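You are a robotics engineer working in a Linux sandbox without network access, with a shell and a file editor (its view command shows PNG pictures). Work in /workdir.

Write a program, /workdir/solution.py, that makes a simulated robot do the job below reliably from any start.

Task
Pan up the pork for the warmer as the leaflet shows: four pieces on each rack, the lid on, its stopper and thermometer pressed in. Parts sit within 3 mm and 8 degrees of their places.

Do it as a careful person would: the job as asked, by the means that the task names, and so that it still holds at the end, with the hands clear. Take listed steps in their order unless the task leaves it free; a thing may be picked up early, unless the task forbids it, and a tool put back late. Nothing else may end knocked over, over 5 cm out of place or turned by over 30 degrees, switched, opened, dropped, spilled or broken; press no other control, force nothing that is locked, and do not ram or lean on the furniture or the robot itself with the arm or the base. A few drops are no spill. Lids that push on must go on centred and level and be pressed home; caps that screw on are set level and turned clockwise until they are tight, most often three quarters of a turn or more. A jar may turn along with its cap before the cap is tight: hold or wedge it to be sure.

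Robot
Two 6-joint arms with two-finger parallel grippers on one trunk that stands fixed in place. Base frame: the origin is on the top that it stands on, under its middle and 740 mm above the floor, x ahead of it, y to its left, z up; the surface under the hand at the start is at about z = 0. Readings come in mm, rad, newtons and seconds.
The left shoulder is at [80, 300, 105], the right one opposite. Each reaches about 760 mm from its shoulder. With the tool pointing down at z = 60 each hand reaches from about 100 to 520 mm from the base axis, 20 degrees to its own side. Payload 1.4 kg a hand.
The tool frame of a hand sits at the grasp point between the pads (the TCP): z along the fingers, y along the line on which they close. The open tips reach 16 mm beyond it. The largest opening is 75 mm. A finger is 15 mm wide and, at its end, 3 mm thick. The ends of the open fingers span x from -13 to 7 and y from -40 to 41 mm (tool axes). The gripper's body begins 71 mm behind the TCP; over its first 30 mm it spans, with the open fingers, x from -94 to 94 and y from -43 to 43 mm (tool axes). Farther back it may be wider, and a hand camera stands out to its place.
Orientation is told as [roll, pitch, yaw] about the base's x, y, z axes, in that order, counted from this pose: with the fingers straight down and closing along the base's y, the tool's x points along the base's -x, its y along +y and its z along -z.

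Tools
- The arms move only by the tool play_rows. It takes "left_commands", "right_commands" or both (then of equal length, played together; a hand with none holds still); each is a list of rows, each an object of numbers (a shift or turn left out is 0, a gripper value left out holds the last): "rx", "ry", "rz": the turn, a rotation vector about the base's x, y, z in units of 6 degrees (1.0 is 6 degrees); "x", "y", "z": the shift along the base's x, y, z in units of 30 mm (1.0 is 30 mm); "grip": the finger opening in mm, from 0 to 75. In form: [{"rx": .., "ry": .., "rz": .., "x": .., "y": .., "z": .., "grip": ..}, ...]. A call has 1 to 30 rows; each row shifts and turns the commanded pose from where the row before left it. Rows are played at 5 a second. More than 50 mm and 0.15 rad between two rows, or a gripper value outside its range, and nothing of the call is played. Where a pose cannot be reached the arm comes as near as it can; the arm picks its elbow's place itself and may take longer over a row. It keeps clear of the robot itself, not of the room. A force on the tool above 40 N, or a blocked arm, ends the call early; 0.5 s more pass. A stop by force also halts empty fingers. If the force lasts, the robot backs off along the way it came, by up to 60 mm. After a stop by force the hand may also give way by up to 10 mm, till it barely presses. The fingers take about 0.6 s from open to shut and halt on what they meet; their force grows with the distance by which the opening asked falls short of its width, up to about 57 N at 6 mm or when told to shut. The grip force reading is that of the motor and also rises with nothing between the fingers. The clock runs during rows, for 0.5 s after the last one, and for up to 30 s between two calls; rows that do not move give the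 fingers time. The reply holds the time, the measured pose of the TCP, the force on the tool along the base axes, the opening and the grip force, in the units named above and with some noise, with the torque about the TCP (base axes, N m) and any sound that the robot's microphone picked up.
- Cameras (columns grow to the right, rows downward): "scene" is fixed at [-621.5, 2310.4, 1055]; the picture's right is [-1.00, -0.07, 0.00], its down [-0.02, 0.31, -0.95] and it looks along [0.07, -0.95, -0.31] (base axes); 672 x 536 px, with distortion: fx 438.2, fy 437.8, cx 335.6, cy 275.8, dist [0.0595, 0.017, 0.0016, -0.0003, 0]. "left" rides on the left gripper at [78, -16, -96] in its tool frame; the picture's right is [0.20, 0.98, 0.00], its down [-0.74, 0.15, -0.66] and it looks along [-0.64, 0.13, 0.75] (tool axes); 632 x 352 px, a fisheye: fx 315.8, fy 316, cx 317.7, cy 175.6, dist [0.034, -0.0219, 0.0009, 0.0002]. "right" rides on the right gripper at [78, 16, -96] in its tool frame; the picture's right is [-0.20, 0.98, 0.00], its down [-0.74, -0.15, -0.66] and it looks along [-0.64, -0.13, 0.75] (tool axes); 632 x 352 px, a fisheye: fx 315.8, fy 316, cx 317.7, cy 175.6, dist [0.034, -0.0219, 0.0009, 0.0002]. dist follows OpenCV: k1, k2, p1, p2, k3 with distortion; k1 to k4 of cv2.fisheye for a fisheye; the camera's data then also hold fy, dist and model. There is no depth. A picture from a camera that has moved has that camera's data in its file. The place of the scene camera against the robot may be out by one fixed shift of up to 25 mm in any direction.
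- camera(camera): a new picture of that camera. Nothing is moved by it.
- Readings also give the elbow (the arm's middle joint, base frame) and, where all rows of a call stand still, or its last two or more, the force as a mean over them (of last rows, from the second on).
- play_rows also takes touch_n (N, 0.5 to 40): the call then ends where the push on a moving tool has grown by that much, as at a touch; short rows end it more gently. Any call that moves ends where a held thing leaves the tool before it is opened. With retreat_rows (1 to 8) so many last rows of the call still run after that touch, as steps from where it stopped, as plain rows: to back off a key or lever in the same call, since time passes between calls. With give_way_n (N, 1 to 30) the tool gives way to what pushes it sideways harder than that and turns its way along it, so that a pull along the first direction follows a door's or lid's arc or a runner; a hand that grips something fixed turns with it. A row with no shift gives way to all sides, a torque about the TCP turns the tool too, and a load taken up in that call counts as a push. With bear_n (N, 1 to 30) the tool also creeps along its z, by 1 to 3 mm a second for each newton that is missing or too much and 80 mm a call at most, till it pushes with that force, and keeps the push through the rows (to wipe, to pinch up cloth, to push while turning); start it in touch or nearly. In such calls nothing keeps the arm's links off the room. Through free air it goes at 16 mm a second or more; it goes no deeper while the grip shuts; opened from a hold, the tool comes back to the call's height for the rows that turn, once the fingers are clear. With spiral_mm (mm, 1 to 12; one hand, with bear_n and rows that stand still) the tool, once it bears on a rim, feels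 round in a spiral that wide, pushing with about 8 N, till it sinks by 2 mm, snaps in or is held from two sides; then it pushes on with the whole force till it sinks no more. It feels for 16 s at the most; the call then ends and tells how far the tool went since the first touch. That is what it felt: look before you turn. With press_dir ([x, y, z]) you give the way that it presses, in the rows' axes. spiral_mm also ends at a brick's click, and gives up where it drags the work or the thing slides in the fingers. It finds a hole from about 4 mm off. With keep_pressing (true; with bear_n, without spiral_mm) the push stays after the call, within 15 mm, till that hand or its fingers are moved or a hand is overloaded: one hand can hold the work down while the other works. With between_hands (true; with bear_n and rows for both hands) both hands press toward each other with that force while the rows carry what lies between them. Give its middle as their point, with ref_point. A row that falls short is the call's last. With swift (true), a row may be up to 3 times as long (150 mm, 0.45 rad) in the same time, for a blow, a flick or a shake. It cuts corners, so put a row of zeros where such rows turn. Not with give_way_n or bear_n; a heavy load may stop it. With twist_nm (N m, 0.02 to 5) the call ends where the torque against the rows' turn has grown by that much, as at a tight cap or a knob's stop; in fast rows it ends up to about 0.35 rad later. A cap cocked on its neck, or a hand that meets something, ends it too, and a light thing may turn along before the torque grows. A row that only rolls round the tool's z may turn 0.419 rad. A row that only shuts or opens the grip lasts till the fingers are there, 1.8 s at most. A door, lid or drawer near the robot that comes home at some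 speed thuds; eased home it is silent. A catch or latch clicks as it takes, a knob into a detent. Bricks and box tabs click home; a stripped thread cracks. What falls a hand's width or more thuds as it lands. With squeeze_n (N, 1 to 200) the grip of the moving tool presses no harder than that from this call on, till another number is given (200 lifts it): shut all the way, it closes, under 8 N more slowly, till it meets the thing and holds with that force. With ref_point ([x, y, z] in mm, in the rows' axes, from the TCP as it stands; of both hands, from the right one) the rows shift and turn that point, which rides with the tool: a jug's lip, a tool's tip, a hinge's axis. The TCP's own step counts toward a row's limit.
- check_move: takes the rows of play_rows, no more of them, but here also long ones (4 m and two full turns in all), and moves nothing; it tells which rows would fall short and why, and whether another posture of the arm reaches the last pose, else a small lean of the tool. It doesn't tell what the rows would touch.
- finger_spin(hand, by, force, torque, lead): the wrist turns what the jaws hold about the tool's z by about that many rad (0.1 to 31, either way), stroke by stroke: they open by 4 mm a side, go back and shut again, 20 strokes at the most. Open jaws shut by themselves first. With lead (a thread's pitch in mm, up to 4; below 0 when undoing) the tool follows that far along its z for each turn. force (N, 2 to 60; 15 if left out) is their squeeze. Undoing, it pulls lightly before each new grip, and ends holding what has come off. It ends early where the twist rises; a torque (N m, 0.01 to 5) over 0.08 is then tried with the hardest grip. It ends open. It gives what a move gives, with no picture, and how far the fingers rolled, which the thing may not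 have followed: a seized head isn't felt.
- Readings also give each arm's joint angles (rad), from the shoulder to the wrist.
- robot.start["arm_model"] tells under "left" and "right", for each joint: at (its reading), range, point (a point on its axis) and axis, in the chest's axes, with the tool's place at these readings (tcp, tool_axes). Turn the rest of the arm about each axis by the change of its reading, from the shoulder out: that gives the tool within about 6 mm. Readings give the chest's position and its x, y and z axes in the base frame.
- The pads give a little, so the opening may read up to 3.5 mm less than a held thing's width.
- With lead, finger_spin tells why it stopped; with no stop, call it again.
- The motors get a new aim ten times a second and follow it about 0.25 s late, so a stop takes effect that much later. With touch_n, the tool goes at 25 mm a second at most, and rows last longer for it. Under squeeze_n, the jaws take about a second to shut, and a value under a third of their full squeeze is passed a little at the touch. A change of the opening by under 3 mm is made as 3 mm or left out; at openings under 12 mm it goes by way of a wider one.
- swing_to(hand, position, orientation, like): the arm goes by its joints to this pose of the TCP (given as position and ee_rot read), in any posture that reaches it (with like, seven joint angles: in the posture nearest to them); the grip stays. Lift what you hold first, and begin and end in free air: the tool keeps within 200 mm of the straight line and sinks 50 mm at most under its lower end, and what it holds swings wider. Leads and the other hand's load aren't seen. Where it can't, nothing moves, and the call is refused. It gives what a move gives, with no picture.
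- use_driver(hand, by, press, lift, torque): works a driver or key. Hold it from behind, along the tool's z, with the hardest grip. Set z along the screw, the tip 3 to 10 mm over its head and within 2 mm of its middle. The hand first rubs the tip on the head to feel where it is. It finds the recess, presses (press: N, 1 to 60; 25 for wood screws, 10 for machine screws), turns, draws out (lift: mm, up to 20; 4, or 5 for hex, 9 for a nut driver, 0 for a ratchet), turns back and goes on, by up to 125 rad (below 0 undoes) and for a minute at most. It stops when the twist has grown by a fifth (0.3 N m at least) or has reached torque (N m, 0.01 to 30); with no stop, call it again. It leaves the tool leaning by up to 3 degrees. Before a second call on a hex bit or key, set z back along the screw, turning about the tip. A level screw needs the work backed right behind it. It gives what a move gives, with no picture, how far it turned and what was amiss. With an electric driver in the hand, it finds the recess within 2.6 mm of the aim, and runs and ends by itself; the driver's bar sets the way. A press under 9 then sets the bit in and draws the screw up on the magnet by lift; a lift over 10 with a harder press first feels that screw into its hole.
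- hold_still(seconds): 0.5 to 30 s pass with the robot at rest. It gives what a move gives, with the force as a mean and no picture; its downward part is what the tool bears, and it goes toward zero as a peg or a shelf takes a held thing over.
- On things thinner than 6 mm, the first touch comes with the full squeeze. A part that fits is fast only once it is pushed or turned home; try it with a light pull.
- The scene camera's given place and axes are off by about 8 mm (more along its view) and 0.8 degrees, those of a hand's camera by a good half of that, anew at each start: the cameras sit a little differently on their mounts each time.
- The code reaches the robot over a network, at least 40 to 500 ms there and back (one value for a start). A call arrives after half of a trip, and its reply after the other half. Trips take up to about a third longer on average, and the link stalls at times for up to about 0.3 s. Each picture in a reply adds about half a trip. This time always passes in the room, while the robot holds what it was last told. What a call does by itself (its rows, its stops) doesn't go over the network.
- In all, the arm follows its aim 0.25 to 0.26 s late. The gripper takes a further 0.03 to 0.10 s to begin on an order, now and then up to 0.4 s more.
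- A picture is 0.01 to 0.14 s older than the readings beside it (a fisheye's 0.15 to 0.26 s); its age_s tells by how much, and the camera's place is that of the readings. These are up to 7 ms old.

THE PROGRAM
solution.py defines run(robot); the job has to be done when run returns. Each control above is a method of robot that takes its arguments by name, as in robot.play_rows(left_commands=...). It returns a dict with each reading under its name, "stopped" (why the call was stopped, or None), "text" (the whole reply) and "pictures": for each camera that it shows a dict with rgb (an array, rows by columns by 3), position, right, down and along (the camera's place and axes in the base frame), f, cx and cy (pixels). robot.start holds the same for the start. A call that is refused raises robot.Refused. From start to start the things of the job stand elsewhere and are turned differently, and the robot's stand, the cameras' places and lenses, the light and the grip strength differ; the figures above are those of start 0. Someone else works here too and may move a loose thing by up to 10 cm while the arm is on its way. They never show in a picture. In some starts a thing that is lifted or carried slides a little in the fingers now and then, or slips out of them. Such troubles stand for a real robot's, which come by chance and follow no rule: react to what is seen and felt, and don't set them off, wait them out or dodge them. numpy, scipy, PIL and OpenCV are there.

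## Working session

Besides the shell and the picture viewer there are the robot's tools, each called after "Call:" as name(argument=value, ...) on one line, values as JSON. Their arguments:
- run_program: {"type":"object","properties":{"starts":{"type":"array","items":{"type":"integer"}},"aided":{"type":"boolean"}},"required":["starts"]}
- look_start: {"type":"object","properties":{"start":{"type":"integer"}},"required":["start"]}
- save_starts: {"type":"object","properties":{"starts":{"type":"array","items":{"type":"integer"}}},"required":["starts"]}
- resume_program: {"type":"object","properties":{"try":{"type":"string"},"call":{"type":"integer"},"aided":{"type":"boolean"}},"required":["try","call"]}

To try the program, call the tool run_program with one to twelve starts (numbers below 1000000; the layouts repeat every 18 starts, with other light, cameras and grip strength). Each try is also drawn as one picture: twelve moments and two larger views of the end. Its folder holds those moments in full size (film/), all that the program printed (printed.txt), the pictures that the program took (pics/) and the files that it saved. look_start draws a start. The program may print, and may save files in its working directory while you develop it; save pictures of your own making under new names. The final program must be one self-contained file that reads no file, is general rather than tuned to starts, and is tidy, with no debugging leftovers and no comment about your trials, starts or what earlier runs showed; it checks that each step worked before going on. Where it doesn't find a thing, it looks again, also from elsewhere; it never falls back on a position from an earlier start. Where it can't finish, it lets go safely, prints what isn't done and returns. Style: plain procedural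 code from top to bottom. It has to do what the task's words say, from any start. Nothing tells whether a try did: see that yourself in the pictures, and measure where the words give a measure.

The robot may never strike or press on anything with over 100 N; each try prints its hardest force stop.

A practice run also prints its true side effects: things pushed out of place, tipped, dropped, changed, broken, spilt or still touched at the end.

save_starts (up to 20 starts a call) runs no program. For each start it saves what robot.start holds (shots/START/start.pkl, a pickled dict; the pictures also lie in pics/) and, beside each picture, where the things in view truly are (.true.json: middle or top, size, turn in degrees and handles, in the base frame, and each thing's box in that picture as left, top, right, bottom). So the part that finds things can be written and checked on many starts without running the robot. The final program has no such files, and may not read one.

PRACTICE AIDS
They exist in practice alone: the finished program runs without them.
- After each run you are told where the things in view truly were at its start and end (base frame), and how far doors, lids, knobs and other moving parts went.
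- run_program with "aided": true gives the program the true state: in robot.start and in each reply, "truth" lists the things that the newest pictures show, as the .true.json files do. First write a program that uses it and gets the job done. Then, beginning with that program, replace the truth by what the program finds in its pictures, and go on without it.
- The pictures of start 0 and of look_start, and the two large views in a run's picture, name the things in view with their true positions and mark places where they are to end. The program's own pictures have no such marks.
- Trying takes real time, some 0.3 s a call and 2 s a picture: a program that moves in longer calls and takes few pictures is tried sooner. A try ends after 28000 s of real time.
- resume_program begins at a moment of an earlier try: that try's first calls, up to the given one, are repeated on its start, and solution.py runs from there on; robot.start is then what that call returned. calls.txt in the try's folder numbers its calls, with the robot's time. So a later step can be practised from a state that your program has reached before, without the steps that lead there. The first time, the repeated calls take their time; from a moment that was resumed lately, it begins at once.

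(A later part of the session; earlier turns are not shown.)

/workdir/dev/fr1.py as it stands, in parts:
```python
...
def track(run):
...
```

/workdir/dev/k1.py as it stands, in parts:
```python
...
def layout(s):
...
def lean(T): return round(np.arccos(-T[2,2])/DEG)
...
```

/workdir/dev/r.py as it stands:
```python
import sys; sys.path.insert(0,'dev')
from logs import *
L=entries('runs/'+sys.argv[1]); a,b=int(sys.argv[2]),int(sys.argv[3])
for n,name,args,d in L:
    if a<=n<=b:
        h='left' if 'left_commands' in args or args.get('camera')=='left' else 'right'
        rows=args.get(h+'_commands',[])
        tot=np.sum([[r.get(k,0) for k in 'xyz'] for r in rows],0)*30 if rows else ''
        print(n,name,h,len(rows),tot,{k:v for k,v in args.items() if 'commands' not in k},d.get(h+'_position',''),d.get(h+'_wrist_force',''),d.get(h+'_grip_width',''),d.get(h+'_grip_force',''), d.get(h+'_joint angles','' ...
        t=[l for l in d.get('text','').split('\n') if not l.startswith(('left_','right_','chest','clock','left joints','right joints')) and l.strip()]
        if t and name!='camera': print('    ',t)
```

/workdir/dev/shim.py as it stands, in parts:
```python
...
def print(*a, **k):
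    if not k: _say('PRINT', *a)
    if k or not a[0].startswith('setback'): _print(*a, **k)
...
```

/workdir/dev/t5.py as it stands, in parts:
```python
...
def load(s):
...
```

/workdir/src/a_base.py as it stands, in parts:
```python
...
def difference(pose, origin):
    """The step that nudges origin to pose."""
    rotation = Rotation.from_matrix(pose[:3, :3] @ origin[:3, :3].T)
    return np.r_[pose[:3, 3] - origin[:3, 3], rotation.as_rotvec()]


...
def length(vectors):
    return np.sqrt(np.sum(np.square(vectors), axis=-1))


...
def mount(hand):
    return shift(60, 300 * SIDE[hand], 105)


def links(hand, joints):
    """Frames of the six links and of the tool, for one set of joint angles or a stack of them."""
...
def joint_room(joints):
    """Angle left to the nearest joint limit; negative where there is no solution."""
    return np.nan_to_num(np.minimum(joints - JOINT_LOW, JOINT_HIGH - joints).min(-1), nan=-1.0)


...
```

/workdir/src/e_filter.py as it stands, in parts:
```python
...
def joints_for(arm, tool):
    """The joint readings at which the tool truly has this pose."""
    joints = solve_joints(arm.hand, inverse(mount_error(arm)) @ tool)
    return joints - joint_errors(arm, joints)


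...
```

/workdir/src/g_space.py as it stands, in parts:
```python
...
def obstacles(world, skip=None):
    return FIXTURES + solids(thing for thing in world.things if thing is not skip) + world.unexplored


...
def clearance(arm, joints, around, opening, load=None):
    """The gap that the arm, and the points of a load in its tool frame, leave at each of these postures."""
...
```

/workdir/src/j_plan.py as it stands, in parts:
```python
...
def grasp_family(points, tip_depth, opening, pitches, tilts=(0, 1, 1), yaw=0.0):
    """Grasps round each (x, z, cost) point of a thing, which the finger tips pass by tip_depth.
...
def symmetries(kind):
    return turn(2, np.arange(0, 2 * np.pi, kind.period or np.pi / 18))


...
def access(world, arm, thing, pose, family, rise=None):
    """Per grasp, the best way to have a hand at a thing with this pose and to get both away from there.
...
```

```bash
cd /workdir; cat > solution.py <<'E'
import numpy as np
np.set_printoptions(precision=1,suppress=True,linewidth=250)
def run(robot):
    out=open('e.txt','w')
    def seq(ax,s,rows,n=16,**k):
        P=[]
        for i in range(n):
            r=robot.play_rows(right_commands=[{ax:s/30*f*(-1)**i} for f in rows],**k);P.append([*r['right_position'],*(1000*np.array(r['right_ee_rot']))])
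        P=np.array(P);a,b=P[0::2],P[1::2]
        print(ax,s,rows,k,'amp',a.mean(0)-b.mean(0),'sd',np.sqrt((a.var(0,ddof=1)+b.var(0,ddof=1))/2),file=out,flush=True)
    robot.play_rows(right_commands=[{'x':.5,'z':-.2,'ry':-1}]*4)
    for ax in 'yz':
        for s in (.1,.3,1,3,10): seq(ax,s,[1,0])
        seq(ax,3,[1]);seq(ax,3,[.1]*10);seq(ax,10,[.4,.3,.15,.08,.04,.02,.01]);seq(ax,3,[1,0],touch_n=30)
        seq(ax,3,[1,1,-2,2,-1.5,1,-.7,.4,-.2,0])
E
```

```text
(no output)
```

Call:
run_program(starts=[0], aided=true)

```text
start 0: the program ran to its end; ended at 583 s after 321 calls; force stops 0; side effects: none; picture: runs/013_start0/film.png
truly, at the start (base frame, mm): small roaster pan middle [322.0, 311.0, 30.0], turned 178.0 degrees; low pan rack middle [93.0, 589.0, 21.0], turned 66.0 degrees; tall pan rack middle [427.0, 593.0, 47.0], turned -95.0 degrees; pork piece middle [273.0, 111.0, 20.0], turned 32.0 degrees; pork piece middle [232.0, -60.0, 38.0], turned 20.0 degrees; pork piece middle [328.0, -310.0, 20.0], turned 170.0 degrees; pork piece middle [406.0, -16.0, 38.0], turned 124.0 degrees; pork piece middle [630.0, -56.0, 20.0], turned 136.0 degrees; pork piece middle [469.0, -287.0, 29.0], turned -88.0 degrees; pork piece middle [219.0, -235.0, 38.0], turned -117.0 degrees; pork piece middle [535.0, -161.0, 20.0], turned -12.0 degrees; domed pan lid middle [635.0, 196.0, 57.0], turned 81.0 degrees; vent stopper middle [394.0, -203.0, 33.0], turned 7.0 degrees; pan thermometer middle [537.0, -70.0, 23.0], turned -90.0 degrees; cooling grate middle [342.0, -100.0, 9.0], turned -90.0 degrees; leaflet middle [648.0, 627.0, 133.0], turned -87.0 degrees
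truly, at the end (base frame, mm): small roaster pan middle [322.0, 311.0, 30.0], turned 178.0 degrees; low pan rack middle [93.0, 589.0, 21.0], turned 66.0 degrees; tall pan rack middle [427.0, 593.0, 47.0], turned -95.0 degrees; pork piece middle [273.0, 111.0, 20.0], turned 32.0 degrees; pork piece middle [232.0, -60.0, 38.0], turned 20.0 degrees; pork piece middle [328.0, -310.0, 20.0], turned 170.0 degrees; pork piece middle [406.0, -16.0, 38.0], turned 124.0 degrees; pork piece middle [630.0, -56.0, 20.0], turned 136.0 degrees; pork piece middle [469.0, -287.0, 29.0], turned -88.0 degrees; pork piece middle [219.0, -235.0, 38.0], turned -117.0 degrees; pork piece middle [535.0, -161.0, 20.0], turned -12.0 degrees; domed pan lid middle [635.0, 196.0, 57.0], turned 81.0 degrees; vent stopper middle [394.0, -203.0, 33.0], turned 7.0 degrees; pan thermometer middle [537.0, -70.0, 23.0], turned -90.0 degrees; cooling grate middle [342.0, -100.0, 9.0], turned -90.0 degrees; leaflet middle [648.0, 627.0, 133.0], turned -87.0 degrees
```

```bash
cd /workdir; cat runs/013_start0/e.txt
```

```text
y 0.1 [1, 0] {} amp [0.  0.1 0.  0.  0.  0.2] sd [0.1 0.2 0.1 0.  1.  1. ]
y 0.3 [1, 0] {} amp [-0.1  0.1 -0.   0.   0.2  0.2] sd [0.2 0.1 0.1 0.  0.8 1.1]
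y 1 [1, 0] {} amp [-0.   0.7  0.1  0.  -0.2  1. ] sd [0.1 0.4 0.2 0.  0.6 0.7]
y 3 [1, 0] {} amp [-0.1  1.6 -0.1  1.   0.4  0.8] sd [0.3 0.4 0.3 0.6 0.8 1. ]
y 10 [1, 0] {} amp [-0.   8.3  0.2  3.1 -0.1 -1.6] sd [0.9 0.4 1.4 0.2 3.1 0.4]
y 3 [1] {} amp [ 0.1  1.8  0.3  0.1 -0.5  0.8] sd [0.7 0.2 0.9 1.  3.5 0.7]
y 3 [0.1, 0.1, 0.1, 0.1, 0.1, 0.1, 0.1, 0.1, 0.1, 0.1] {} amp [ 0.1  1.7 -0.   0.   0.1  2.5] sd [0.3 0.3 0.3 0.  1.7 0.7]
y 10 [0.4, 0.3, 0.15, 0.08, 0.04, 0.02, 0.01] {} amp [-0.1  8.7 -0.   6.1 -0.2  1.8] sd [0.3 0.4 0.4 0.7 1.4 0.4]
y 3 [1, 0] {'touch_n': 30} amp [-0.2  1.7  0.1  0.6  0.1  1.2] sd [0.2 0.3 0.3 0.9 0.8 1.1]
y 3 [1, 1, -2, 2, -1.5, 1, -0.7, 0.4, -0.2, 0] {} amp [ 0.   3.7 -0.1  2.8  0.  -1.5] sd [0.3 0.3 0.4 0.7 0.9 0.6]
z 0.1 [1, 0] {} amp [-0.   0.  -0.  -0.1  0.1 -0.1] sd [0.2 0.3 0.3 0.4 1.2 0.4]
z 0.3 [1, 0] {} amp [-0.   0.2 -0.   0.   0.   0. ] sd [0.1 0.4 0.1 0.  0.  0.7]
z 1 [1, 0] {} amp [ 0.1  0.   0.3 -0.4 -0.2  0.2] sd [0.3 0.3 0.5 0.6 1.4 0.4]
z 3 [1, 0] {} amp [-0.9 -0.   0.4 -0.4  3.5  0. ] sd [0.5 0.4 0.7 0.8 2.1 0.8]
z 10 [1, 0] {} amp [-0.6  0.1  7.   0.1  3.4  0.4] sd [0.9 0.5 1.4 0.9 3.5 1.1]
z 3 [1] {} amp [-0.5  0.2  0.3  0.   2.2  0.1] sd [0.4 0.4 0.6 0.5 1.7 0.9]
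z 3 [0.1, 0.1, 0.1, 0.1, 0.1, 0.1, 0.1, 0.1, 0.1, 0.1] {} amp [-0.2  0.2  0.5  0.   0.6  0.2] sd [0.3 0.5 0.5 0.  1.4 0.8]
z 10 [0.4, 0.3, 0.15, 0.08, 0.04, 0.02, 0.01] {} amp [-0.1 -0.2  7.8  0.   1.   0.1] sd [0.4 0.4 0.6 0.  1.5 0.9]
z 3 [1, 0] {'touch_n': 30} amp [-0.7 -0.3  0.3  0.1  3.5  0.1] sd [0.5 0.3 0.7 0.2 1.6 0.6]
z 3 [1, 1, -2, 2, -1.5, 1, -0.7, 0.4, -0.2, 0] {} amp [ 0.1  0.   3.1  0.1 -0.9  0.4] sd [0.5 0.3 0.8 0.4 2.2 1. ]
```

```bash
cd /workdir; grep -h -E "(PLACED|INSPECT) lid.*TRUE" runs/010_start*/dev.txt runs/009_start*/dev.txt | sed 's/.*s\] //' | awk '{print}' | grep INSPECT | sed 's/.*=> //' | head -70
```

```text
err [-0.3 -1.8 -1.1] yaw 0.5 tilt 0/0 [1.5 0.1 0.2] TRUE off [-0.1  3. ] z [55.0, 168.0] yaw -0 tilt 0
err [-0.8 -0.1 -0.9] yaw 0.0 tilt 0/0 [2.  0.2 0.5] TRUE off [1. 2.] z [55.0, 168.0] yaw 0 tilt 0
err [ 1.6 -1.9 -0.5] yaw -0.0 tilt 0/0 [2.2 0.4 0.6] TRUE off [-1.  1.] z [55.0, 168.0] yaw 0 tilt 0
err [ 2.4 -3.6  0. ] yaw -0.5 tilt 1/0 [1.  1.  0.6] TRUE off [ 1. -1.] z [55.0, 168.0] yaw 0 tilt 0
err [-0.1  0.4 -0.7] yaw -0.1 tilt 0/0 [1.5 0.4 0.4] TRUE off [0. 0.] z [55.0, 168.0] yaw 0 tilt 0
err [ 1.7  0.5 -0. ] yaw -0.1 tilt 0/0 [1.8 0.9 0.3] TRUE off [2. 0.] z [55.0, 168.0] yaw 0 tilt 0
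err [-0.3 -1.6 -1.1] yaw -0.4 tilt 1/0 [2.6 0.  0.8] TRUE off [0. 2.] z [55.0, 168.0] yaw 1 tilt 0
err [ 0.1  0.4 -0.8] yaw 0.6 tilt 0/0 [3.6 0.4 0.4] TRUE off [2. 2.] z [55.0, 168.0] yaw -1 tilt 0
err [-0.4  0.9 -0.5] yaw 0.1 tilt 0/0 [3.1 0.7 0.2] TRUE off [ 3.  -0.1] z [55.0, 168.0] yaw -0 tilt 0
err [ 0.5 -0.2 -1.7] yaw 0.1 tilt 0/0 [2.4 0.6 0.5] TRUE off [-2.  2.] z [55.0, 168.0] yaw -0 tilt 0
err [0.4 9.9 0.1] yaw -0.6 tilt 0/0 [2.2 1.1 0.6] TRUE off [ 2.1 -3. ] z [55.0, 168.0] yaw 0 tilt 0
err [-0.   9.5 -0.4] yaw -0.9 tilt 1/0 [1.6 0.7 0.8] TRUE off [ 2.1 -1.9] z [55.0, 168.0] yaw 1 tilt 0
err [ 0.9 -0.2 -0.5] yaw -0.5 tilt 1/0 [1.9 0.7 0.8] TRUE off [ 2.  -0.9] z [55.0, 168.0] yaw 1 tilt 0
err [ 0.5  0.5 -0.3] yaw 0.5 tilt 1/0 [2.9 0.6 1.4] TRUE off [1. 1.] z [55.0, 168.0] yaw -0 tilt 0
err [-0.1  0.4 -0.6] yaw 0.4 tilt 1/0 [2.6 0.3 0.8] TRUE off [-3.  1.] z [55.0, 168.0] yaw -0 tilt 0
err [-1.   0.  -0.9] yaw -0.0 tilt 1/0 [1.8 0.  1.3] TRUE off [-2.  1.] z [55.0, 168.0] yaw 1 tilt 0
err [ 1.3 -2.  -0.3] yaw 0.2 tilt 1/0 [1.3 0.7 1.1] TRUE off [0. 0.] z [55.0, 168.0] yaw 0 tilt 0
err [-2.4  0.1 -0.1] yaw -0.4 tilt 0/0 [2.1 0.9 0.1] TRUE off [ 2.  -0.2] z [55.0, 168.0] yaw 0 tilt 0
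err [-2.  -0.2 -0.3] yaw -0.4 tilt 0/0 [1.4 0.8 0.3] TRUE off [-1.1 -0.9] z [55.0, 168.0] yaw 0 tilt 0
err [-4.7 -1.9  0.1] yaw 0.5 tilt 1/0 [1.  1.2 0.4] TRUE off [ 3.  -0.3] z [55.0, 168.0] yaw -1 tilt 0
err [ 0.1 -1.8 -0.9] yaw 0.4 tilt 2/0 [1.4 0.4 1.6] TRUE off [-1. -2.] z [55.0, 168.0] yaw -0 tilt 0
err [2.4 2.1 0.9] yaw -0.4 tilt 1/0 [0.6 1.7 0.7] TRUE off [ 2. -1.] z [55.0, 168.0] yaw 0 tilt 0
err [-1.4 -0.9 -0.5] yaw 0.0 tilt 1/0 [3.  0.6 1.4] TRUE off [-2.  0.] z [55.0, 168.0] yaw 0 tilt 0
err [ 0.1 -0.2 -2.4] yaw -0.1 tilt 2/0 [2.  1.4 2. ] TRUE off [-1. -1.] z [55.0, 168.0] yaw 0 tilt 0
err [ 1.6 -1.2  1.7] yaw 0.3 tilt 1/0 [0.6 2.6 0.7] TRUE off [ 2.1 -1.9] z [55.0, 168.0] yaw -0 tilt 0
err [-0.4  2.3 -0.6] yaw 0.1 tilt 1/3 [1.  5.3 0.7] TRUE off [-1. -0.] z [55.0, 179.0] yaw -1 tilt 3
err [-0.2  2.5 -0.5] yaw -0.0 tilt 1/0 [0.5 0.4 1.5] TRUE off [ 0. -1.] z [55.0, 168.0] yaw 0 tilt 0
err [-0.7  1.1  0.1] yaw 0.3 tilt 4/4 [14.3  4.7  3.4] TRUE off [ -1. -11.] z [54.0, 179.0] yaw -0 tilt 4
err [ 0.6  1.7 -2.1] yaw -0.2 tilt 5/6 [13.9  6.9  5.2] TRUE off [-1. -8.] z [53.0, 186.0] yaw 0 tilt 6
err [-2.2 -0.6 -8.3] yaw -0.3 tilt 4/7 [11.8  0.4  4.2] TRUE off [-2. -9.] z [52.0, 187.0] yaw 0 tilt 7
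err [-1.5  0.5 -0.8] yaw 0.0 tilt 6/7 [15.1  7.3  6.3] TRUE off [-2. -9.] z [52.0, 187.0] yaw 0 tilt 7
err [ 0.1 -1.9 -1.4] yaw -0.1 tilt 4/6 [16.5  6.5  4.3] TRUE off [ -2. -13.] z [52.0, 186.0] yaw 1 tilt 6
err [-0.2 -2.1 -1.5] yaw 0.0 tilt 5/6 [17.9  6.6  4.5] TRUE off [ -3. -13.] z [52.0, 185.0] yaw 1 tilt 6
err [ 0.7 -3.5 -7.9] yaw -0.2 tilt 0/7 [7.3 0.  0.4] TRUE off [-2. -8.] z [52.0, 187.0] yaw -0 tilt 7
err [-5.7  3.  -7. ] yaw 1.6 tilt 0/7 [14.6  0.9  1.3] TRUE off [-2. -8.] z [52.0, 187.0] yaw -0 tilt 7
err [-0.8 -2.  -3.7] yaw 0.4 tilt 4/7 [11.9  4.4  3.4] TRUE off [-2. -8.] z [52.0, 187.0] yaw -0 tilt 7
err [ 1.7 -3.3 -6.3] yaw 0.8 tilt 5/7 [10.7  2.9  5. ] TRUE off [ 0. -6.] z [53.0, 187.0] yaw -1 tilt 7
err [-3.8 -3.2 -8.9] yaw 1.4 tilt 0/7 [6.8 0.  0.3] TRUE off [-1.1 -6. ] z [53.0, 187.0] yaw -2 tilt 7
err [-0.4 -2.1 -0.5] yaw 0.9 tilt 6/7 [13.1  8.8  6.1] TRUE off [-1.1 -6. ] z [53.0, 187.0] yaw -2 tilt 7
err [ 1.4 -3.7 -7.6] yaw 0.7 tilt 5/7 [10.5  0.8  4.7] TRUE off [-3. -6.] z [52.0, 187.0] yaw -0 tilt 7
err [-0.5 -1.1 -1. ] yaw 0.2 tilt 5/7 [12.3  7.5  5.3] TRUE off [-2. -6.] z [52.0, 187.0] yaw 0 tilt 7
```

```bash
cd /workdir; OMP_NUM_THREADS=1 python3 dev/fr1.py 010_start10 55 66; python3 dev/r.py 010_start10 60 64 j | cut -c1-420; grep -h -B1 -A1 "blocked" runs/010_start*/dev.txt runs/009_start*/dev.txt | grep TEXT | cut -c1-200 | head -20
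```

```text
55 r 5 dc [  -2  141 -177   33   -4   -3] dq [  -7  135 -159   12   -9    0] c-q [  6   9 -10  12  -1   3] [ 0.  10.5  5.8  1.2  0.  -0. ] 0.0
56 r 6 dc [   9  127 -161   43   12    1] dq [  11  126 -159   38    7    0] c-q [  4   9 -12  16   4   4] [ 0.  11.3  5.8  1.2  0.  -0. ] 0.1
58 r 3 dc [ 4  0  6 -7  5  4] dq [5 0 0 0 4 0] c-q [ 3  9 -6 10  5  8] [ 0.  11.3  5.8  1.2  0.  -0. ] 0.1
59 r 3 dc [-1  0  6 -7  1  4] dq [ 0  3  0  2  1 11] c-q [ 3  6 -1  1  4  2] [ 0.  11.3  5.8  1.2  0.   0. ] 0.0
60 r 3 dc [-1 -3  6 -9  0 -7] dq [ 0  0 -1  0  2 -4] c-q [ 2  3  6 -8  2 -1] [ 0.  11.3  5.8  1.2  0.  -0. ] 0.0
61 r 1 dc [0 0 0 0 0 0] dq [ 0  0  5 -7  0  0] c-q [ 2  3  1 -1  2 -1] [ 0.  11.3  5.8  1.2  0.  -0. ] 59.9
62 r 3 dc [  0 -35 -23 -83 -12  13] dq [-2 -2  0 -5  0  2] c-q [  4 -30 -22 -78 -10  10] [ 0.  11.3  5.8  1.2  0.   0. ] 60.0
65 r 3 dc [  0  10  31 -40   0   0] dq [  0   0  28 -53  -2   5] c-q [ 0 10  1 13  2 -5] [ 0.  11.3  5.8  1.2  0.  -0. ] 59.8
66 r 3 dc [  0 -12  -2 -14  -1   4] dq [ 2 -4  2 -5  2  2] c-q [-2  2 -3  4 -1 -3] [ 0.  11.3  5.8  1.2  0.   0. ] 59.9
60 play_rows right 3 [ 0.36 -0.43  1.  ] {} [553.0, 115.1, 120.1] [-0.7, -0.4, -1.1] 43.7 0.0 [0.616, 0.74, 0.0, 1.264, 0.019, 1.424, 0.757]
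61 play_rows right 1 [0. 0. 0.] {'squeeze_n': 200} [553.1, 115.1, 119.4] [-1.1, -0.3, -1.1] 11.8 59.9 [0.616, 0.74, 0.0, 1.269, 0.012, 1.424, 0.757]
62 play_rows right 3 [ 8.05  8.56 49.67] {} [554.0, 115.0, 121.4] [-0.9, -1.4, -4.1] 11.8 60.0 [0.614, 0.738, 0.0, 1.269, 0.007, 1.424, 0.759]
63 play_rows right 6 [-2.19 -1.53 44.92] {} [545.5, 108.0, 122.0] [0.2, 0.4, -4.2] 11.8 60.6 [0.616, 0.749, 0.0, 1.155, 0.229, 1.433, 0.749]
     ['stops so far: 1', 'stopped in row 6 (right hand): the arm was blocked; the commanded pose is now the measured one']
64 hold_still right 0  {'seconds': 0.5} [545.4, 108.1, 122.3] [-0.6, -0.2, -3.7] 11.8 59.4 [0.616, 0.749, 0.0, 1.157, 0.229, 1.433, 0.749]
     ['stops so far: 1']
[63 151s]   TEXT stopped in row 6 (right hand): the arm was blocked; the commanded pose is now the measured one | ['stops so far: 1'] [[0.2, 0.4, -4.2]]
[434 889s]   TEXT stopped in row 3 (right hand): the arm was blocked; the commanded pose is now the measured one | ['stops so far: 1'] [[-0.1, -0.3, -1.6]]
[644 1393s]   TEXT stopped in row 15 (right hand): the arm was blocked; the commanded pose is now the measured one | ['stops so far: 2'] [[-0.2, 0.5, -1.8]]
[693 1501s]   TEXT stopped in row 3 (right hand): the arm was blocked; the commanded pose is now the measured one | ['stops so far: 3'] [[0.6, 0.0, -1.5]]
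[763 1671s]   TEXT stopped in row 3 (right hand): the arm was blocked; the commanded pose is now the measured one | ['stops so far: 4'] [[-1.6, -1.2, -2.1]]
[817 1792s]   TEXT stopped in row 3 (right hand): the arm was blocked; the commanded pose is now the measured one | ['stops so far: 5'] [[-0.2, -1.0, -1.1]]
[880 1939s]   TEXT stopped in row 7 (right hand): the arm was blocked; the commanded pose is now the measured one | ['stops so far: 6'] [[-0.5, -1.6, 1.5]]
[885 1948s]   TEXT stopped in row 3 (right hand): the arm was blocked; the commanded pose is now the measured one | ['stops so far: 7'] [[0.2, 0.3, -1.9]]
[488 790s]   TEXT None | [] [[-10.0, -1.6, 22.3]]
[490 793s]   TEXT stopped in row 5 (left hand): the arm was blocked; the commanded pose is now the measured one | ['stops so far: 1'] [[0.5, -0.8, 0.4]]
[492 796s]   TEXT stopped in row 4 (left hand): the force on the tool changed by as much as was asked; the commanded pose now lies on the row's line, as far along as the tool got | ['stops so far: 1']
```

```bash
cd /workdir; OMP_NUM_THREADS=1 python3 dev/fr1.py 009_start0 426 437; python3 dev/r.py 009_start0 430 435 j | cut -c1-220;  OMP_NUM_THREADS=1 python3 dev/fr1.py 009_start0 688 695; python3 dev/r.py 009_start0 691 694 j | cut -c1-220; cat > dev/fr4.py <<'E'
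import sys; sys.path.insert(0,'dev')
from snap import *
from fr1 import track
import glob,os
R=[]
for run in sorted(glob.glob('runs/010_*')):
    for e in track(os.path.basename(run)):
        d=difference(links(e['h'],e['c'])[6],links(e['h'],e['q'])[6]) if np.isfinite(e['c']).all() else np.zeros(6)
        R.append((round(length(d[:3])),round(length(d[3:]),3),round(np.abs(e['c']-e['q']).max(),3),run[-7:],e['n'],e['rows'],e['f']))
for r in sorted([r for r in R if r[5]>3],reverse=True)[:12]: print(r)
print(sorted(R,reverse=True)[:5])
E
OMP_NUM_THREADS=1 python3 dev/fr4.py
```

```text
426 r 5 dc [ -81  -39  149 -167   23 -104] dq [ -82  -29  144 -158   18 -105] c-q [ -1 -12  11 -10   4  -5] [ 0.   8.6  4.6 -0.  -0.3 -0. ] 0.1
427 r 6 dc [ -47   -9  104 -138   10  -53] dq [ -45   -7   99 -135   12  -54] c-q [ -3 -14  16 -13   1  -4] [ 0.   8.5  4.6  0.  -0.3 -0. ] 0.1
429 r 1 dc [0 0 0 0 0 0] dq [ 0 -7  7 -9  0 -2] c-q [-3 -7  9 -4  1 -2] [ 0.   8.5  4.6  0.  -0.3 -0. ] 56.3
430 r 6 dc [   0  -32 -134  167    0    0] dq [  -5  -20 -119  154   -2   -5] c-q [  1 -19  -6   9   4   3] [ 0.   8.4  4.7  0.  -0.3  0. ] 56.8
431 r 30 dc [  970   310  -794  -440  -720 -1688] dq [  967   316  -830  -393  -712 -1684] c-q [  4 -26  29 -38  -5  -1] [ 0.  11.2  5.4  1.1  0.  -0. ] 56.8
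432 r 5 dc [ 154  135  -72 -113  -64 -165] dq [ 157  109  -18 -134  -63 -163] c-q [  1   0 -24 -17  -5  -4] [ 0.  11.9  5.6  1.1  0.   0. ] 56.0
430 play_rows right 6 [-1.01 -0.31 44.97] {} [469.1, -279.0, 77.8] [0.6, 0.0, -1.8] 40.0 56.8 [0.201, 0.476, 0.0, 1.443, 1.199, 2.19, 1.754]
431 play_rows right 30 [-191.83  545.84  134.17] {} [280.6, 264.1, 211.2] [-0.9, -1.5, -2.9] 40.0 56.8 [1.168, 0.792, 0.0, 0.613, 0.806, 1.478, 0.07]
432 play_rows right 5 [-83.52  64.12 -32.27] {} [194.6, 325.9, 176.0] [-1.1, -3.1, -2.7] 40.0 56.0 [1.325, 0.901, 0.0, 0.595, 0.672, 1.415, -0.093]
433 camera right 0  {'camera': 'right'}     
434 play_rows right 3 [-1.63  5.42  8.21] {} [193.8, 328.0, 165.2] [-0.1, -0.3, -1.6] 40.0 56.1 [1.33, 0.881, 0.0, 0.679, 0.604, 1.424, -0.106]
     ['stops so far: 1', 'stopped in row 3 (right hand): the arm was blocked; the commanded pose is now the measured one']
435 hold_still right 0  {'seconds': 0.5} [193.8, 328.0, 165.3] [-0.2, -0.4, -1.9] 40.0 56.3 [1.33, 0.881, 0.0, 0.679, 0.604, 1.424, -0.106]
     ['stops so far: 1']
688 r 3 dc [1 2 0 8 2 2] dq [-2  0  1 11 -2  0] c-q [  8   9   1 -25  15   2] [ 0.   3.7  5.2  1.2 -0.   0. ] 0.0
689 r 1 dc [0 0 0 0 0 0] dq [ 4  0 -1  2  2  4] c-q [  4   9   2 -27  13  -2] [ 0.   3.7  5.2  1.1 -0.   0. ] 56.5
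690 r 6 dc [  -1  -93 -129  223   -1   -1] dq [  -2  -74 -119  235    2    0] c-q [  5 -10  -8 -40  10  -3] [ 0.   3.5  5.6  1.1 -0.  -0. ] 56.8
691 r 14 dc [  313  1141 -1743   558  -306  -230] dq [  318  1123 -1721   553  -288  -229] c-q [  0   7 -30 -35  -9  -4] [ 0.  11.8  5.7  1.1  0.   0. ] 57.9
691 play_rows right 14 [-73.2  333.32  75.03] {} [200.3, 327.3, 180.9] [0.1, -0.3, -1.3] 40.0 57.9 [1.318, 0.859, 0.0, 0.684, 0.586, 1.414, -0.11]
     ['stops so far: 2']
692 camera right 0  {'camera': 'right'}     
693 play_rows right 3 [-4.06  2.24  0.9 ] {} [196.0, 327.6, 166.0] [0.6, 0.0, -1.5] 40.0 56.8 [1.325, 0.883, 0.0, 0.674, 0.607, 1.414, -0.117]
     ['stops so far: 3', 'stopped in row 3 (right hand): the arm was blocked; the commanded pose is now the measured one']
694 hold_still right 0  {'seconds': 0.5} [196.0, 327.6, 166.2] [-0.4, -0.5, -1.5] 40.0 57.2 [1.325, 0.883, 0.0, 0.674, 0.607, 1.414, -0.119]
     ['stops so far: 3']
(39, np.float64(0.128), np.float64(0.067), '_start0', 56, 6, [-0.5, -0.2, -4.9])
(38, np.float64(0.12), np.float64(0.054), '_start3', 74, 6, [-1.9, 0.3, -6.4])
(36, np.float64(0.108), np.float64(0.04), '_start5', 53, 6, [0.6, 0.2, -5.0])
(34, np.float64(0.111), np.float64(0.054), 'start15', 56, 6, [-1.0, 0.1, -5.5])
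(33, np.float64(0.111), np.float64(0.056), '_start4', 56, 6, [-1.2, 0.0, -4.7])
(33, np.float64(0.091), np.float64(0.046), '_start1', 56, 6, [0.0, 0.2, -4.8])
(31, np.float64(0.107), np.float64(0.053), '_start3', 56, 6, [-0.3, -0.4, -5.4])
(31, np.float64(0.083), np.float64(0.102), 'start10', 197, 9, [-0.5, -0.9, 0.6])
(31, np.float64(0.079), np.float64(0.144), 'start10', 167, 5, [-0.3, 2.9, 1.0])
(30, np.float64(0.125), np.float64(0.087), 'start16', 60, 6, [0.5, -0.2, -3.2])
(30, np.float64(0.124), np.float64(0.084), 'start16', 66, 5, [-0.5, 0.3, -4.3])
(30, np.float64(0.112), np.float64(0.069), 'start16', 89, 4, [-0.6, -1.1, -5.2])
[(116, np.float64(0.331), np.float64(0.154), 'start10', 170, 3, [0.4, 0.7, 11.2]), (94, np.float64(0.372), np.float64(0.23), '_start0', 109, 3, [2.6, 0.7, 15.1]), (88, np.float64(0.245), np.float64(0.144), 'start10', 169, 3, [-0.9, 1.4, 6.1]), (77, np.float64(0.305), np.float64(0.183), '_start0', 108, 3, [-0.2, 1.6, 13.5]), (68, np.float64(0.295), np.float64(0.169), '_start5', 157, 3, [3.4, 0.4, 14.9])]
```

```bash
cd /workdir; cat dev/k1.py; ls shots | tr '\n' ' '
```

```text
# planning only, on true layouts
from t1 import *
import json,traceback
def layout(s):
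    d=pickle.load(open(f'shots/{s}/start.pkl','rb'));w=new_world(Record(start=d));T=json.load(open(f'shots/{s}/pics/000_scene.true.json'))['things']
    if os.path.exists(f'runs/006_start{s}'):
        T2=truth(f'runs/006_start{s}')
        if len(T2)>=len(T): T=T2
    for k in WANTED:
        t=add_thing(w,k)
        if k is HOLDER:
            if os.path.exists(f'/tmp/holder{s}.npy'): t.pose=np.load(f'/tmp/holder{s}.npy')
            continue
        u=[u for u in T if u['name']==NAME[k.name]]
        if not u: print('no',k.name);continue
        u=u[0];T.remove(u);h=(k.slabs[:,2]+k.slabs[:,5]).max()/2
        t.pose=shift(*u['centre'][:2],u['centre'][2]-h if k.name in SMALL else 0)@turn(2,u['yaw']*DEG)
    for a in w.arms.values(): a.joints=PARKED.copy()
    note_table(w)
    return w
def lean(T): return round(np.arccos(-T[2,2])/DEG)
def go(w,a,q,op):
    p=route(w,a,q,op);a.joints=q;return len(p)-2
def simulate(s):
    w=layout(s);t0=time.time();out=[]
    for places in steps_of_the_leaflet(w):
        k=places[0].kind
        for _ in range(14):
            todo=[p for p in places if not any(t.place is p for t in w.things)]
            if not todo: break
            things=[t for t in w.things if t.kind is k and t.place is None and t.pose is not None]
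            if not things: break
            try:
                p=choose_transfer(w,things,todo);a=p.arm;t=p.thing;o=other_arm(w,a);go(w,o,PARKED,75);T=t.pose@p.grasp
                v1=go(w,a,joints_for(a,T@BACKED_OFF),p.opening);a.held=t;t.grip=inverse(p.grasp);a.joints=joints_for(a,shift(*p.lift)@T);a.opening=k.width
                g=access(w,a,t,pose_of(p.place),Record(poses=p.grasp[None],opening=p.opening),p.place.rise);P=pose_of(p.place)@g.turns[0];T2=P@p.grasp
                v2=go(w,a,joints_for(a,shift(*g.lifts[0])@T2),0);a.held=None;t.pose=P;a.joints=joints_for(a,T2@BACKED_OFF);a.opening=p.opening
                if p.place.parent: t.place=p.place
                out.append(f"{k.name[:2]}{'' if p.place.parent else '*'}{a.hand[0].upper()}{lean(T)}/{round(np.arcsin(p.grasp[2,1])/DEG)}({p.cost:.1f}){'v'*v1}{'w'*v2}")
            except Setback as e:
                out.append(f'FAIL {k.name}: {e} {a.held is not None} {a.joints}')
                for a in w.arms.values(): a.held=None;a.joints=PARKED.copy()
                things[0].place=todo[0];things[0].pose=pose_of(todo[0])
    print(s,round(time.time()-t0),' '.join(out),flush=True)
if __name__=='__main__':
    for s in sys.argv[1:]: simulate(s)
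0 1 10 11 12 13 14 15 16 17 2 3 4 5 6 7 8 9 
```

```bash
cd /workdir; cat > dev/k4.py <<'E'
from k1 import *
for s in range(18):
    w=layout(s);o=[]
    for t in w.things:
        if t.pose is None or t.kind not in (THERMOMETER,STOPPER,LID,PAN,LOW_RACK,TALL_RACK): continue
        d=min(length((t.pose-mount(h))[:2,3]) for h in SIDE)
        c=min(access(w,a,t,t.pose,t.kind.families[0]).costs.min() for a in w.arms.values()) if t.kind is not PAN else 0
        o.append(f'{t.kind.name[:3]}{t.pose[:3,3].round().astype(int)} {d:.0f}{"!" if np.isinf(c) else ""}')
    print(s,*o,'pork max %.0f'%max(min(length((t.pose-mount(h))[:2,3]) for h in SIDE) for t in w.things if t.kind is PORK and t.pose is not None))
E
OMP_NUM_THREADS=1 python3 dev/k4.py
```

```text
0 pan[322 311   0] 262 low[ 93 589   0] 291 tal[427 593   0] 470 lid[635 196   0] 584 sto[ 394 -203   19] 348 the[537 -70   4] 530 pork max 620
1 pan[317 250   0] 262 low[176 571   0] 295 tal[437 587   0] 474 lid[596 309   0] 536 sto[ 507 -172    1] 465 the[572 112   0] 545 pork max 645
2 pan[231 231   0] 184 low[161 592   0] 309 tal[356 559   0] 393 lid[542 223   0] 488 sto[516  34   1] 528 the[ 569 -146    0] 532 pork max 573
3 pan[335 254   0] 279 low[180 555   0] 282 tal[432 616   0] 488 lid[549 248   0] 492 sto[411  36  19] 439 the[719 -25   0] 714! pork max 480
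4 pan[318 266   0] 260 low[205 690   0] 416 tal[432 593   0] 474 lid[534 250   0] 477 sto[612  28   1] 615 the[ 660 -154    0] 618 pork max 430
5 pan[317 250   0] 262 low[105 583   0] 287 tal[425 565   0] 451 lid[542 253   0] 484 sto[ 379 -218   19] 329 the[544  45   0] 547 pork max 489
6 pan[285 257   0] 229 low[230 601   0] 346 tal[427 618   0] 486 lid[567 234   0] 511 sto[605 -57   1] 597 the[613  30   0] 615 pork max 526
7 pan[328 248   0] 273 low[150 534   0] 251 tal[462 580   0] 490 lid[613 174   0] 567 sto[588 -56   1] 582 the[ 327 -293    0] 267 pork max 532
8 pan[294 256   0] 238 low[164 559   0] 279 tal[429 578   0] 462 lid[587 206   0] 535 sto[597 -90   1] 577 the[ 573 -183    0] 526 pork max 622
9 pan[199  43   0] 292 low[189 378   0] 151 tal[466 420   0] 423 lid[614  27   0] 618 sto[418 113   1] 404 the[ 555 -314    0] 495 pork max 506
no pork
10 pan[243 173   0] 223 low[118 561   0] 267 tal[437 485   0] 420 lid[560 108   0] 536 sto[ 630 -116    1] 599 the[ 616 -177    0] 569 pork max 471
11 pan[175  -4   0] 318 low[227 361   0] 178 tal[446 297   0] 386 lid[637 -63   0] 624 sto[ 359 -217    1] 310 the[ 605 -285    0] 545 pork max 561
12 pan[270 257   0] 214 low[140 576   0] 287 tal[437 585   0] 473 lid[567 236   0] 511 sto[576  15   1] 589! the[614 -78   0] 597 pork max 462
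13 pan[272 167   0] 250 low[ 94 482   0] 185 tal[386 520   0] 393 lid[497 126   0] 470 sto[ 395 -304   19] 335 the[654 -22   0] 656 pork max 430
14 pan[267 200   0] 230 low[124 498   0] 208 tal[382 530   0] 396 lid[473 188   0] 428 sto[580 -30   1] 586 the[487 -18   7] 512 pork max 447
15 pan[319 239   0] 266 low[115 566   0] 272 tal[432 610   0] 484 lid[563 234   0] 507 sto[ 322 -193   19] 283 the[537 -70   4] 530 pork max 536
16 pan[287 252   0] 232 low[186 634   0] 357 tal[430 612   0] 484 lid[594 246   0] 537 sto[634 -79   1] 615 the[618  14   0] 627 pork max 438
17 pan[217  78   0] 272 low[164 488   0] 215 tal[437 385   0] 386 lid[569  34   0] 574 sto[ 524 -404    1] 476 the[ 673 -174    0] 626 pork max 495
```

```bash
cd /workdir; cat > dev/k5.py <<'E'
from k1 import *
w=layout(3);t=[t for t in w.things if t.kind is THERMOMETER][0]
for x in (700,710,719,730):
  t.pose[0,3]=x
  for name,fam in (('base',grasp_family([(0,32,0)],5,58,(72,2,40))),('tilt',grasp_family([(0,32,0)],5,58,(72,4,40),(40,10,10)))):
    for h,a in w.arms.items():
        r=access(w,a,t,t.pose,fam);ok=np.isfinite(r.costs)
        if ok.any():
            P=fam.poses[ok];print(x,name,h,sorted({(int(round(abs(np.arcsin(p[2,1]))/DEG)),lean(p)) for p in P})[:12])
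a=w.arms['right'];t.pose[0,3]=719
for p in range(44,76,4):
    fam=grasp_family([(0,32,0)],5,58,(p,2*p,40));T=(t.pose@symmetries(t.kind)[:,None]@fam.poses).reshape(-1,4,4);j=joints_for(a,T);ro=joint_room(j);i=ro.argmax()
    print(p,ro[i].round(2),j[i],clearance(a,np.nan_to_num(j[i:i+1]),obstacles(w,t),58),T[i,:3,3])
E
OMP_NUM_THREADS=1 python3 dev/k5.py; python3 - <<'E'
import pickle
d=pickle.load(open('/workdir/shots/3/start.pkl','rb'))
print(d['arm_model']['right'] if 'arm_model' in d else d.keys())
E
```

```text
700 tilt left [(40, 46), (40, 47), (40, 49), (40, 52), (40, 54), (40, 57), (40, 59), (40, 62), (40, 65)]
700 tilt right [(10, 57), (20, 55), (20, 58), (30, 43), (30, 46), (30, 48), (30, 51), (30, 55), (30, 58), (30, 61), (30, 64), (40, 41)]
710 tilt left [(40, 52), (40, 54), (40, 57), (40, 59), (40, 62), (40, 65)]
710 tilt right [(10, 57), (20, 55), (30, 55), (30, 58), (30, 61), (30, 64), (40, 44), (40, 46), (40, 47), (40, 49), (40, 52), (40, 54)]
719 tilt left [(40, 65), (40, 67)]
719 tilt right [(30, 58), (30, 61), (30, 64), (40, 46), (40, 47), (40, 49), (40, 52), (40, 54), (40, 57), (40, 59), (40, 62), (40, 65)]
730 tilt right [(30, 58), (30, 61), (30, 64), (40, 47), (40, 49), (40, 52), (40, 54), (40, 57), (40, 59), (40, 62), (40, 65), (40, 67)]
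44 -0.66 [0.28 1.32 0.42 0.71 1.19 2.72] [21.] [713.19 -31.45  40.99]
48 -0.69 [0.27 1.21 0.7  0.48 1.16 2.75] [21.] [712.78 -31.9   40.36]
52 -0.54 [0.23 1.42 0.31 0.67 0.98 2.59] [15.18] [713.78 -33.35  39.7 ]
56 -0.57 [ 0.57  1.29  0.64  0.4   2.19 -2.63] [6.42] [708.86 -22.85  38.99]
60 0.28 [0.42 1.17 0.68 0.24 1.66 0.06] [-6.58] [708.7  -28.35  38.25]
64 0.47 [0.42 1.1  0.87 0.05 1.66 0.05] [-16.57] [708.31 -28.47  37.48]
68 0.61 [ 0.42  1.06  1.01 -0.12  1.67  0.04] [-26.38] [707.98 -28.58  36.68]
72 0.71 [ 0.42  1.04  1.11 -0.27  1.67  0.04] [-35.97] [707.69 -28.67  35.86]
{'at': [0.00716, 0.46513, 0.0, 1.28526, 1.42628, 1.56696, 0.00733], 'range': [[-2.58309, 3.01942], [-1.53589, 2.05949], [0.0, 0.0], [0.03491, 3.05433], [-1.53589, 1.53589], [0.03491, 3.10669], [-2.05949, 2.05949]], 'point': [[60.0, -300.0, -40.9], [80.0, -299.8, 0.0], [80.0, -299.8, 0.0], [198.4, -299.0, 236.0], [450.2, -297.2, 251.3], [487.0, -296.9, 176.0], [446.3, -297.1, 142.1]], 'axis': [[0.0, 0.0, 1.0], [-0.0072, 1.0, 0.0], [0.0, 0.0, 0.0], [-0.0072, 1.0, 0.0], [-0.0072, 1.0, 0.0], [-0.9994, -0.0071, 0.035], [-0.0351, 0.0037, -0.9994]], 'slides': [False, False, False, False, False, False, False], 'tcp': [397.8, -296.6, 12.7], 'tool_axes': [[-0.9994, 0.0001, 0.0351], [0.0002, 1.0, 0.0037], [-0.0351, 0.0037, -0.9994]]}
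```

```bash
cd /workdir; for r in runs/00[789]_* runs/010_*; do n=$(grep -c "PLAN" $r/dev.txt); l=$(grep -n "left the tool" $r/dev.txt | grep TEXT | cut -d: -f1 | tr '\n' ' '); s=""; for k in $l; do s="$s $(head -$k $r/dev.txt | grep PLAN | tail -1 | awk '{print $1,$5,$6}')"; done; echo "$r plans $n lost: $s"; done
```

```text
runs/007_start15 plans 13 lost:  [318 pork 8
runs/007_start4 plans 10 lost: 
runs/007_start9 plans 15 lost: 
runs/008_start13 plans 6 lost: 
runs/008_start2 plans 4 lost: 
runs/008_start4 plans 16 lost: 
runs/008_start9 plans 8 lost: 
runs/009_start0 plans 62 lost: 
runs/009_start1 plans 41 lost: 
runs/009_start10 plans 27 lost: 
runs/009_start11 plans 44 lost: 
runs/009_start13 plans 50 lost: 
runs/009_start14 plans 57 lost: 
runs/009_start15 plans 38 lost: 
runs/009_start2 plans 42 lost: 
runs/009_start3 plans 43 lost:  [726 lid 4 [743 lid 4
runs/009_start4 plans 36 lost: 
runs/009_start5 plans 66 lost:  [247 tall rack
runs/009_start8 plans 46 lost: 
runs/010_start0 plans 11 lost: 
runs/010_start1 plans 24 lost: 
runs/010_start10 plans 14 lost: 
runs/010_start13 plans 21 lost: 
runs/010_start15 plans 8 lost: 
runs/010_start16 plans 15 lost: 
runs/010_start3 plans 6 lost:  [44 lid 4
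runs/010_start4 plans 14 lost: 
runs/010_start5 plans 14 lost: 
runs/010_start7 plans 0 lost: 
```

```bash
cd /workdir; cat dev/w8.py; OMP_NUM_THREADS=1 python3 dev/w8.py 2>&1 | tail -3
```

```text
# crops of rolled pieces in survey pictures
from lib import *
import sys
ims=[]
for run in ('006_start1','006_start6','006_start9','006_start12','006_start7','006_start16'):
    S=shots('runs/'+run);T=truth('runs/'+run)
    for t in [t for t in T if t['name']=='pork piece' and t['tilt']>40]:
        c=[]
        for s in S:
            arm=Record(hand=s['hand'],errors=USUAL_ERRORS.copy(),held=None);cam=true_links(arm,s['joints'])[6]@camera_mount(s['hand'])
            P=carry(inverse(cam),np.array([t['centre']]));u=project(P)[0]
            if P[0,2]>0 and 40<u[0]<590 and 30<u[1]<320: c.append((length(P[0]),u,s,cam))
        row=[]
        for d,u,s,cam in sorted(c,key=lambda x:x[0])[:6]:
            n=int(190*316/d);im=cv2.resize(cv2.getRectSubPix(s['rgb'][...,::-1].copy(),(n,n),tuple(map(float,u))),(300,300),interpolation=cv2.INTER_CUBIC)
            e=turn(2,-t['yaw']*DEG)[:3,:3]@unit(cam[:3,3]-t['centre']);im=(255*(im/255)**.7).astype(np.uint8)
            cv2.putText(im,f"{run[9:]} {t['tilt']} {e.round(1)}",(3,292),0,.55,(0,255,255),1);row.append(im)
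        ims+=row+[np.zeros((300,300,3),np.uint8)]*(6-len(row))
grid(ims,6)
```

View /workdir/v/a.jpg

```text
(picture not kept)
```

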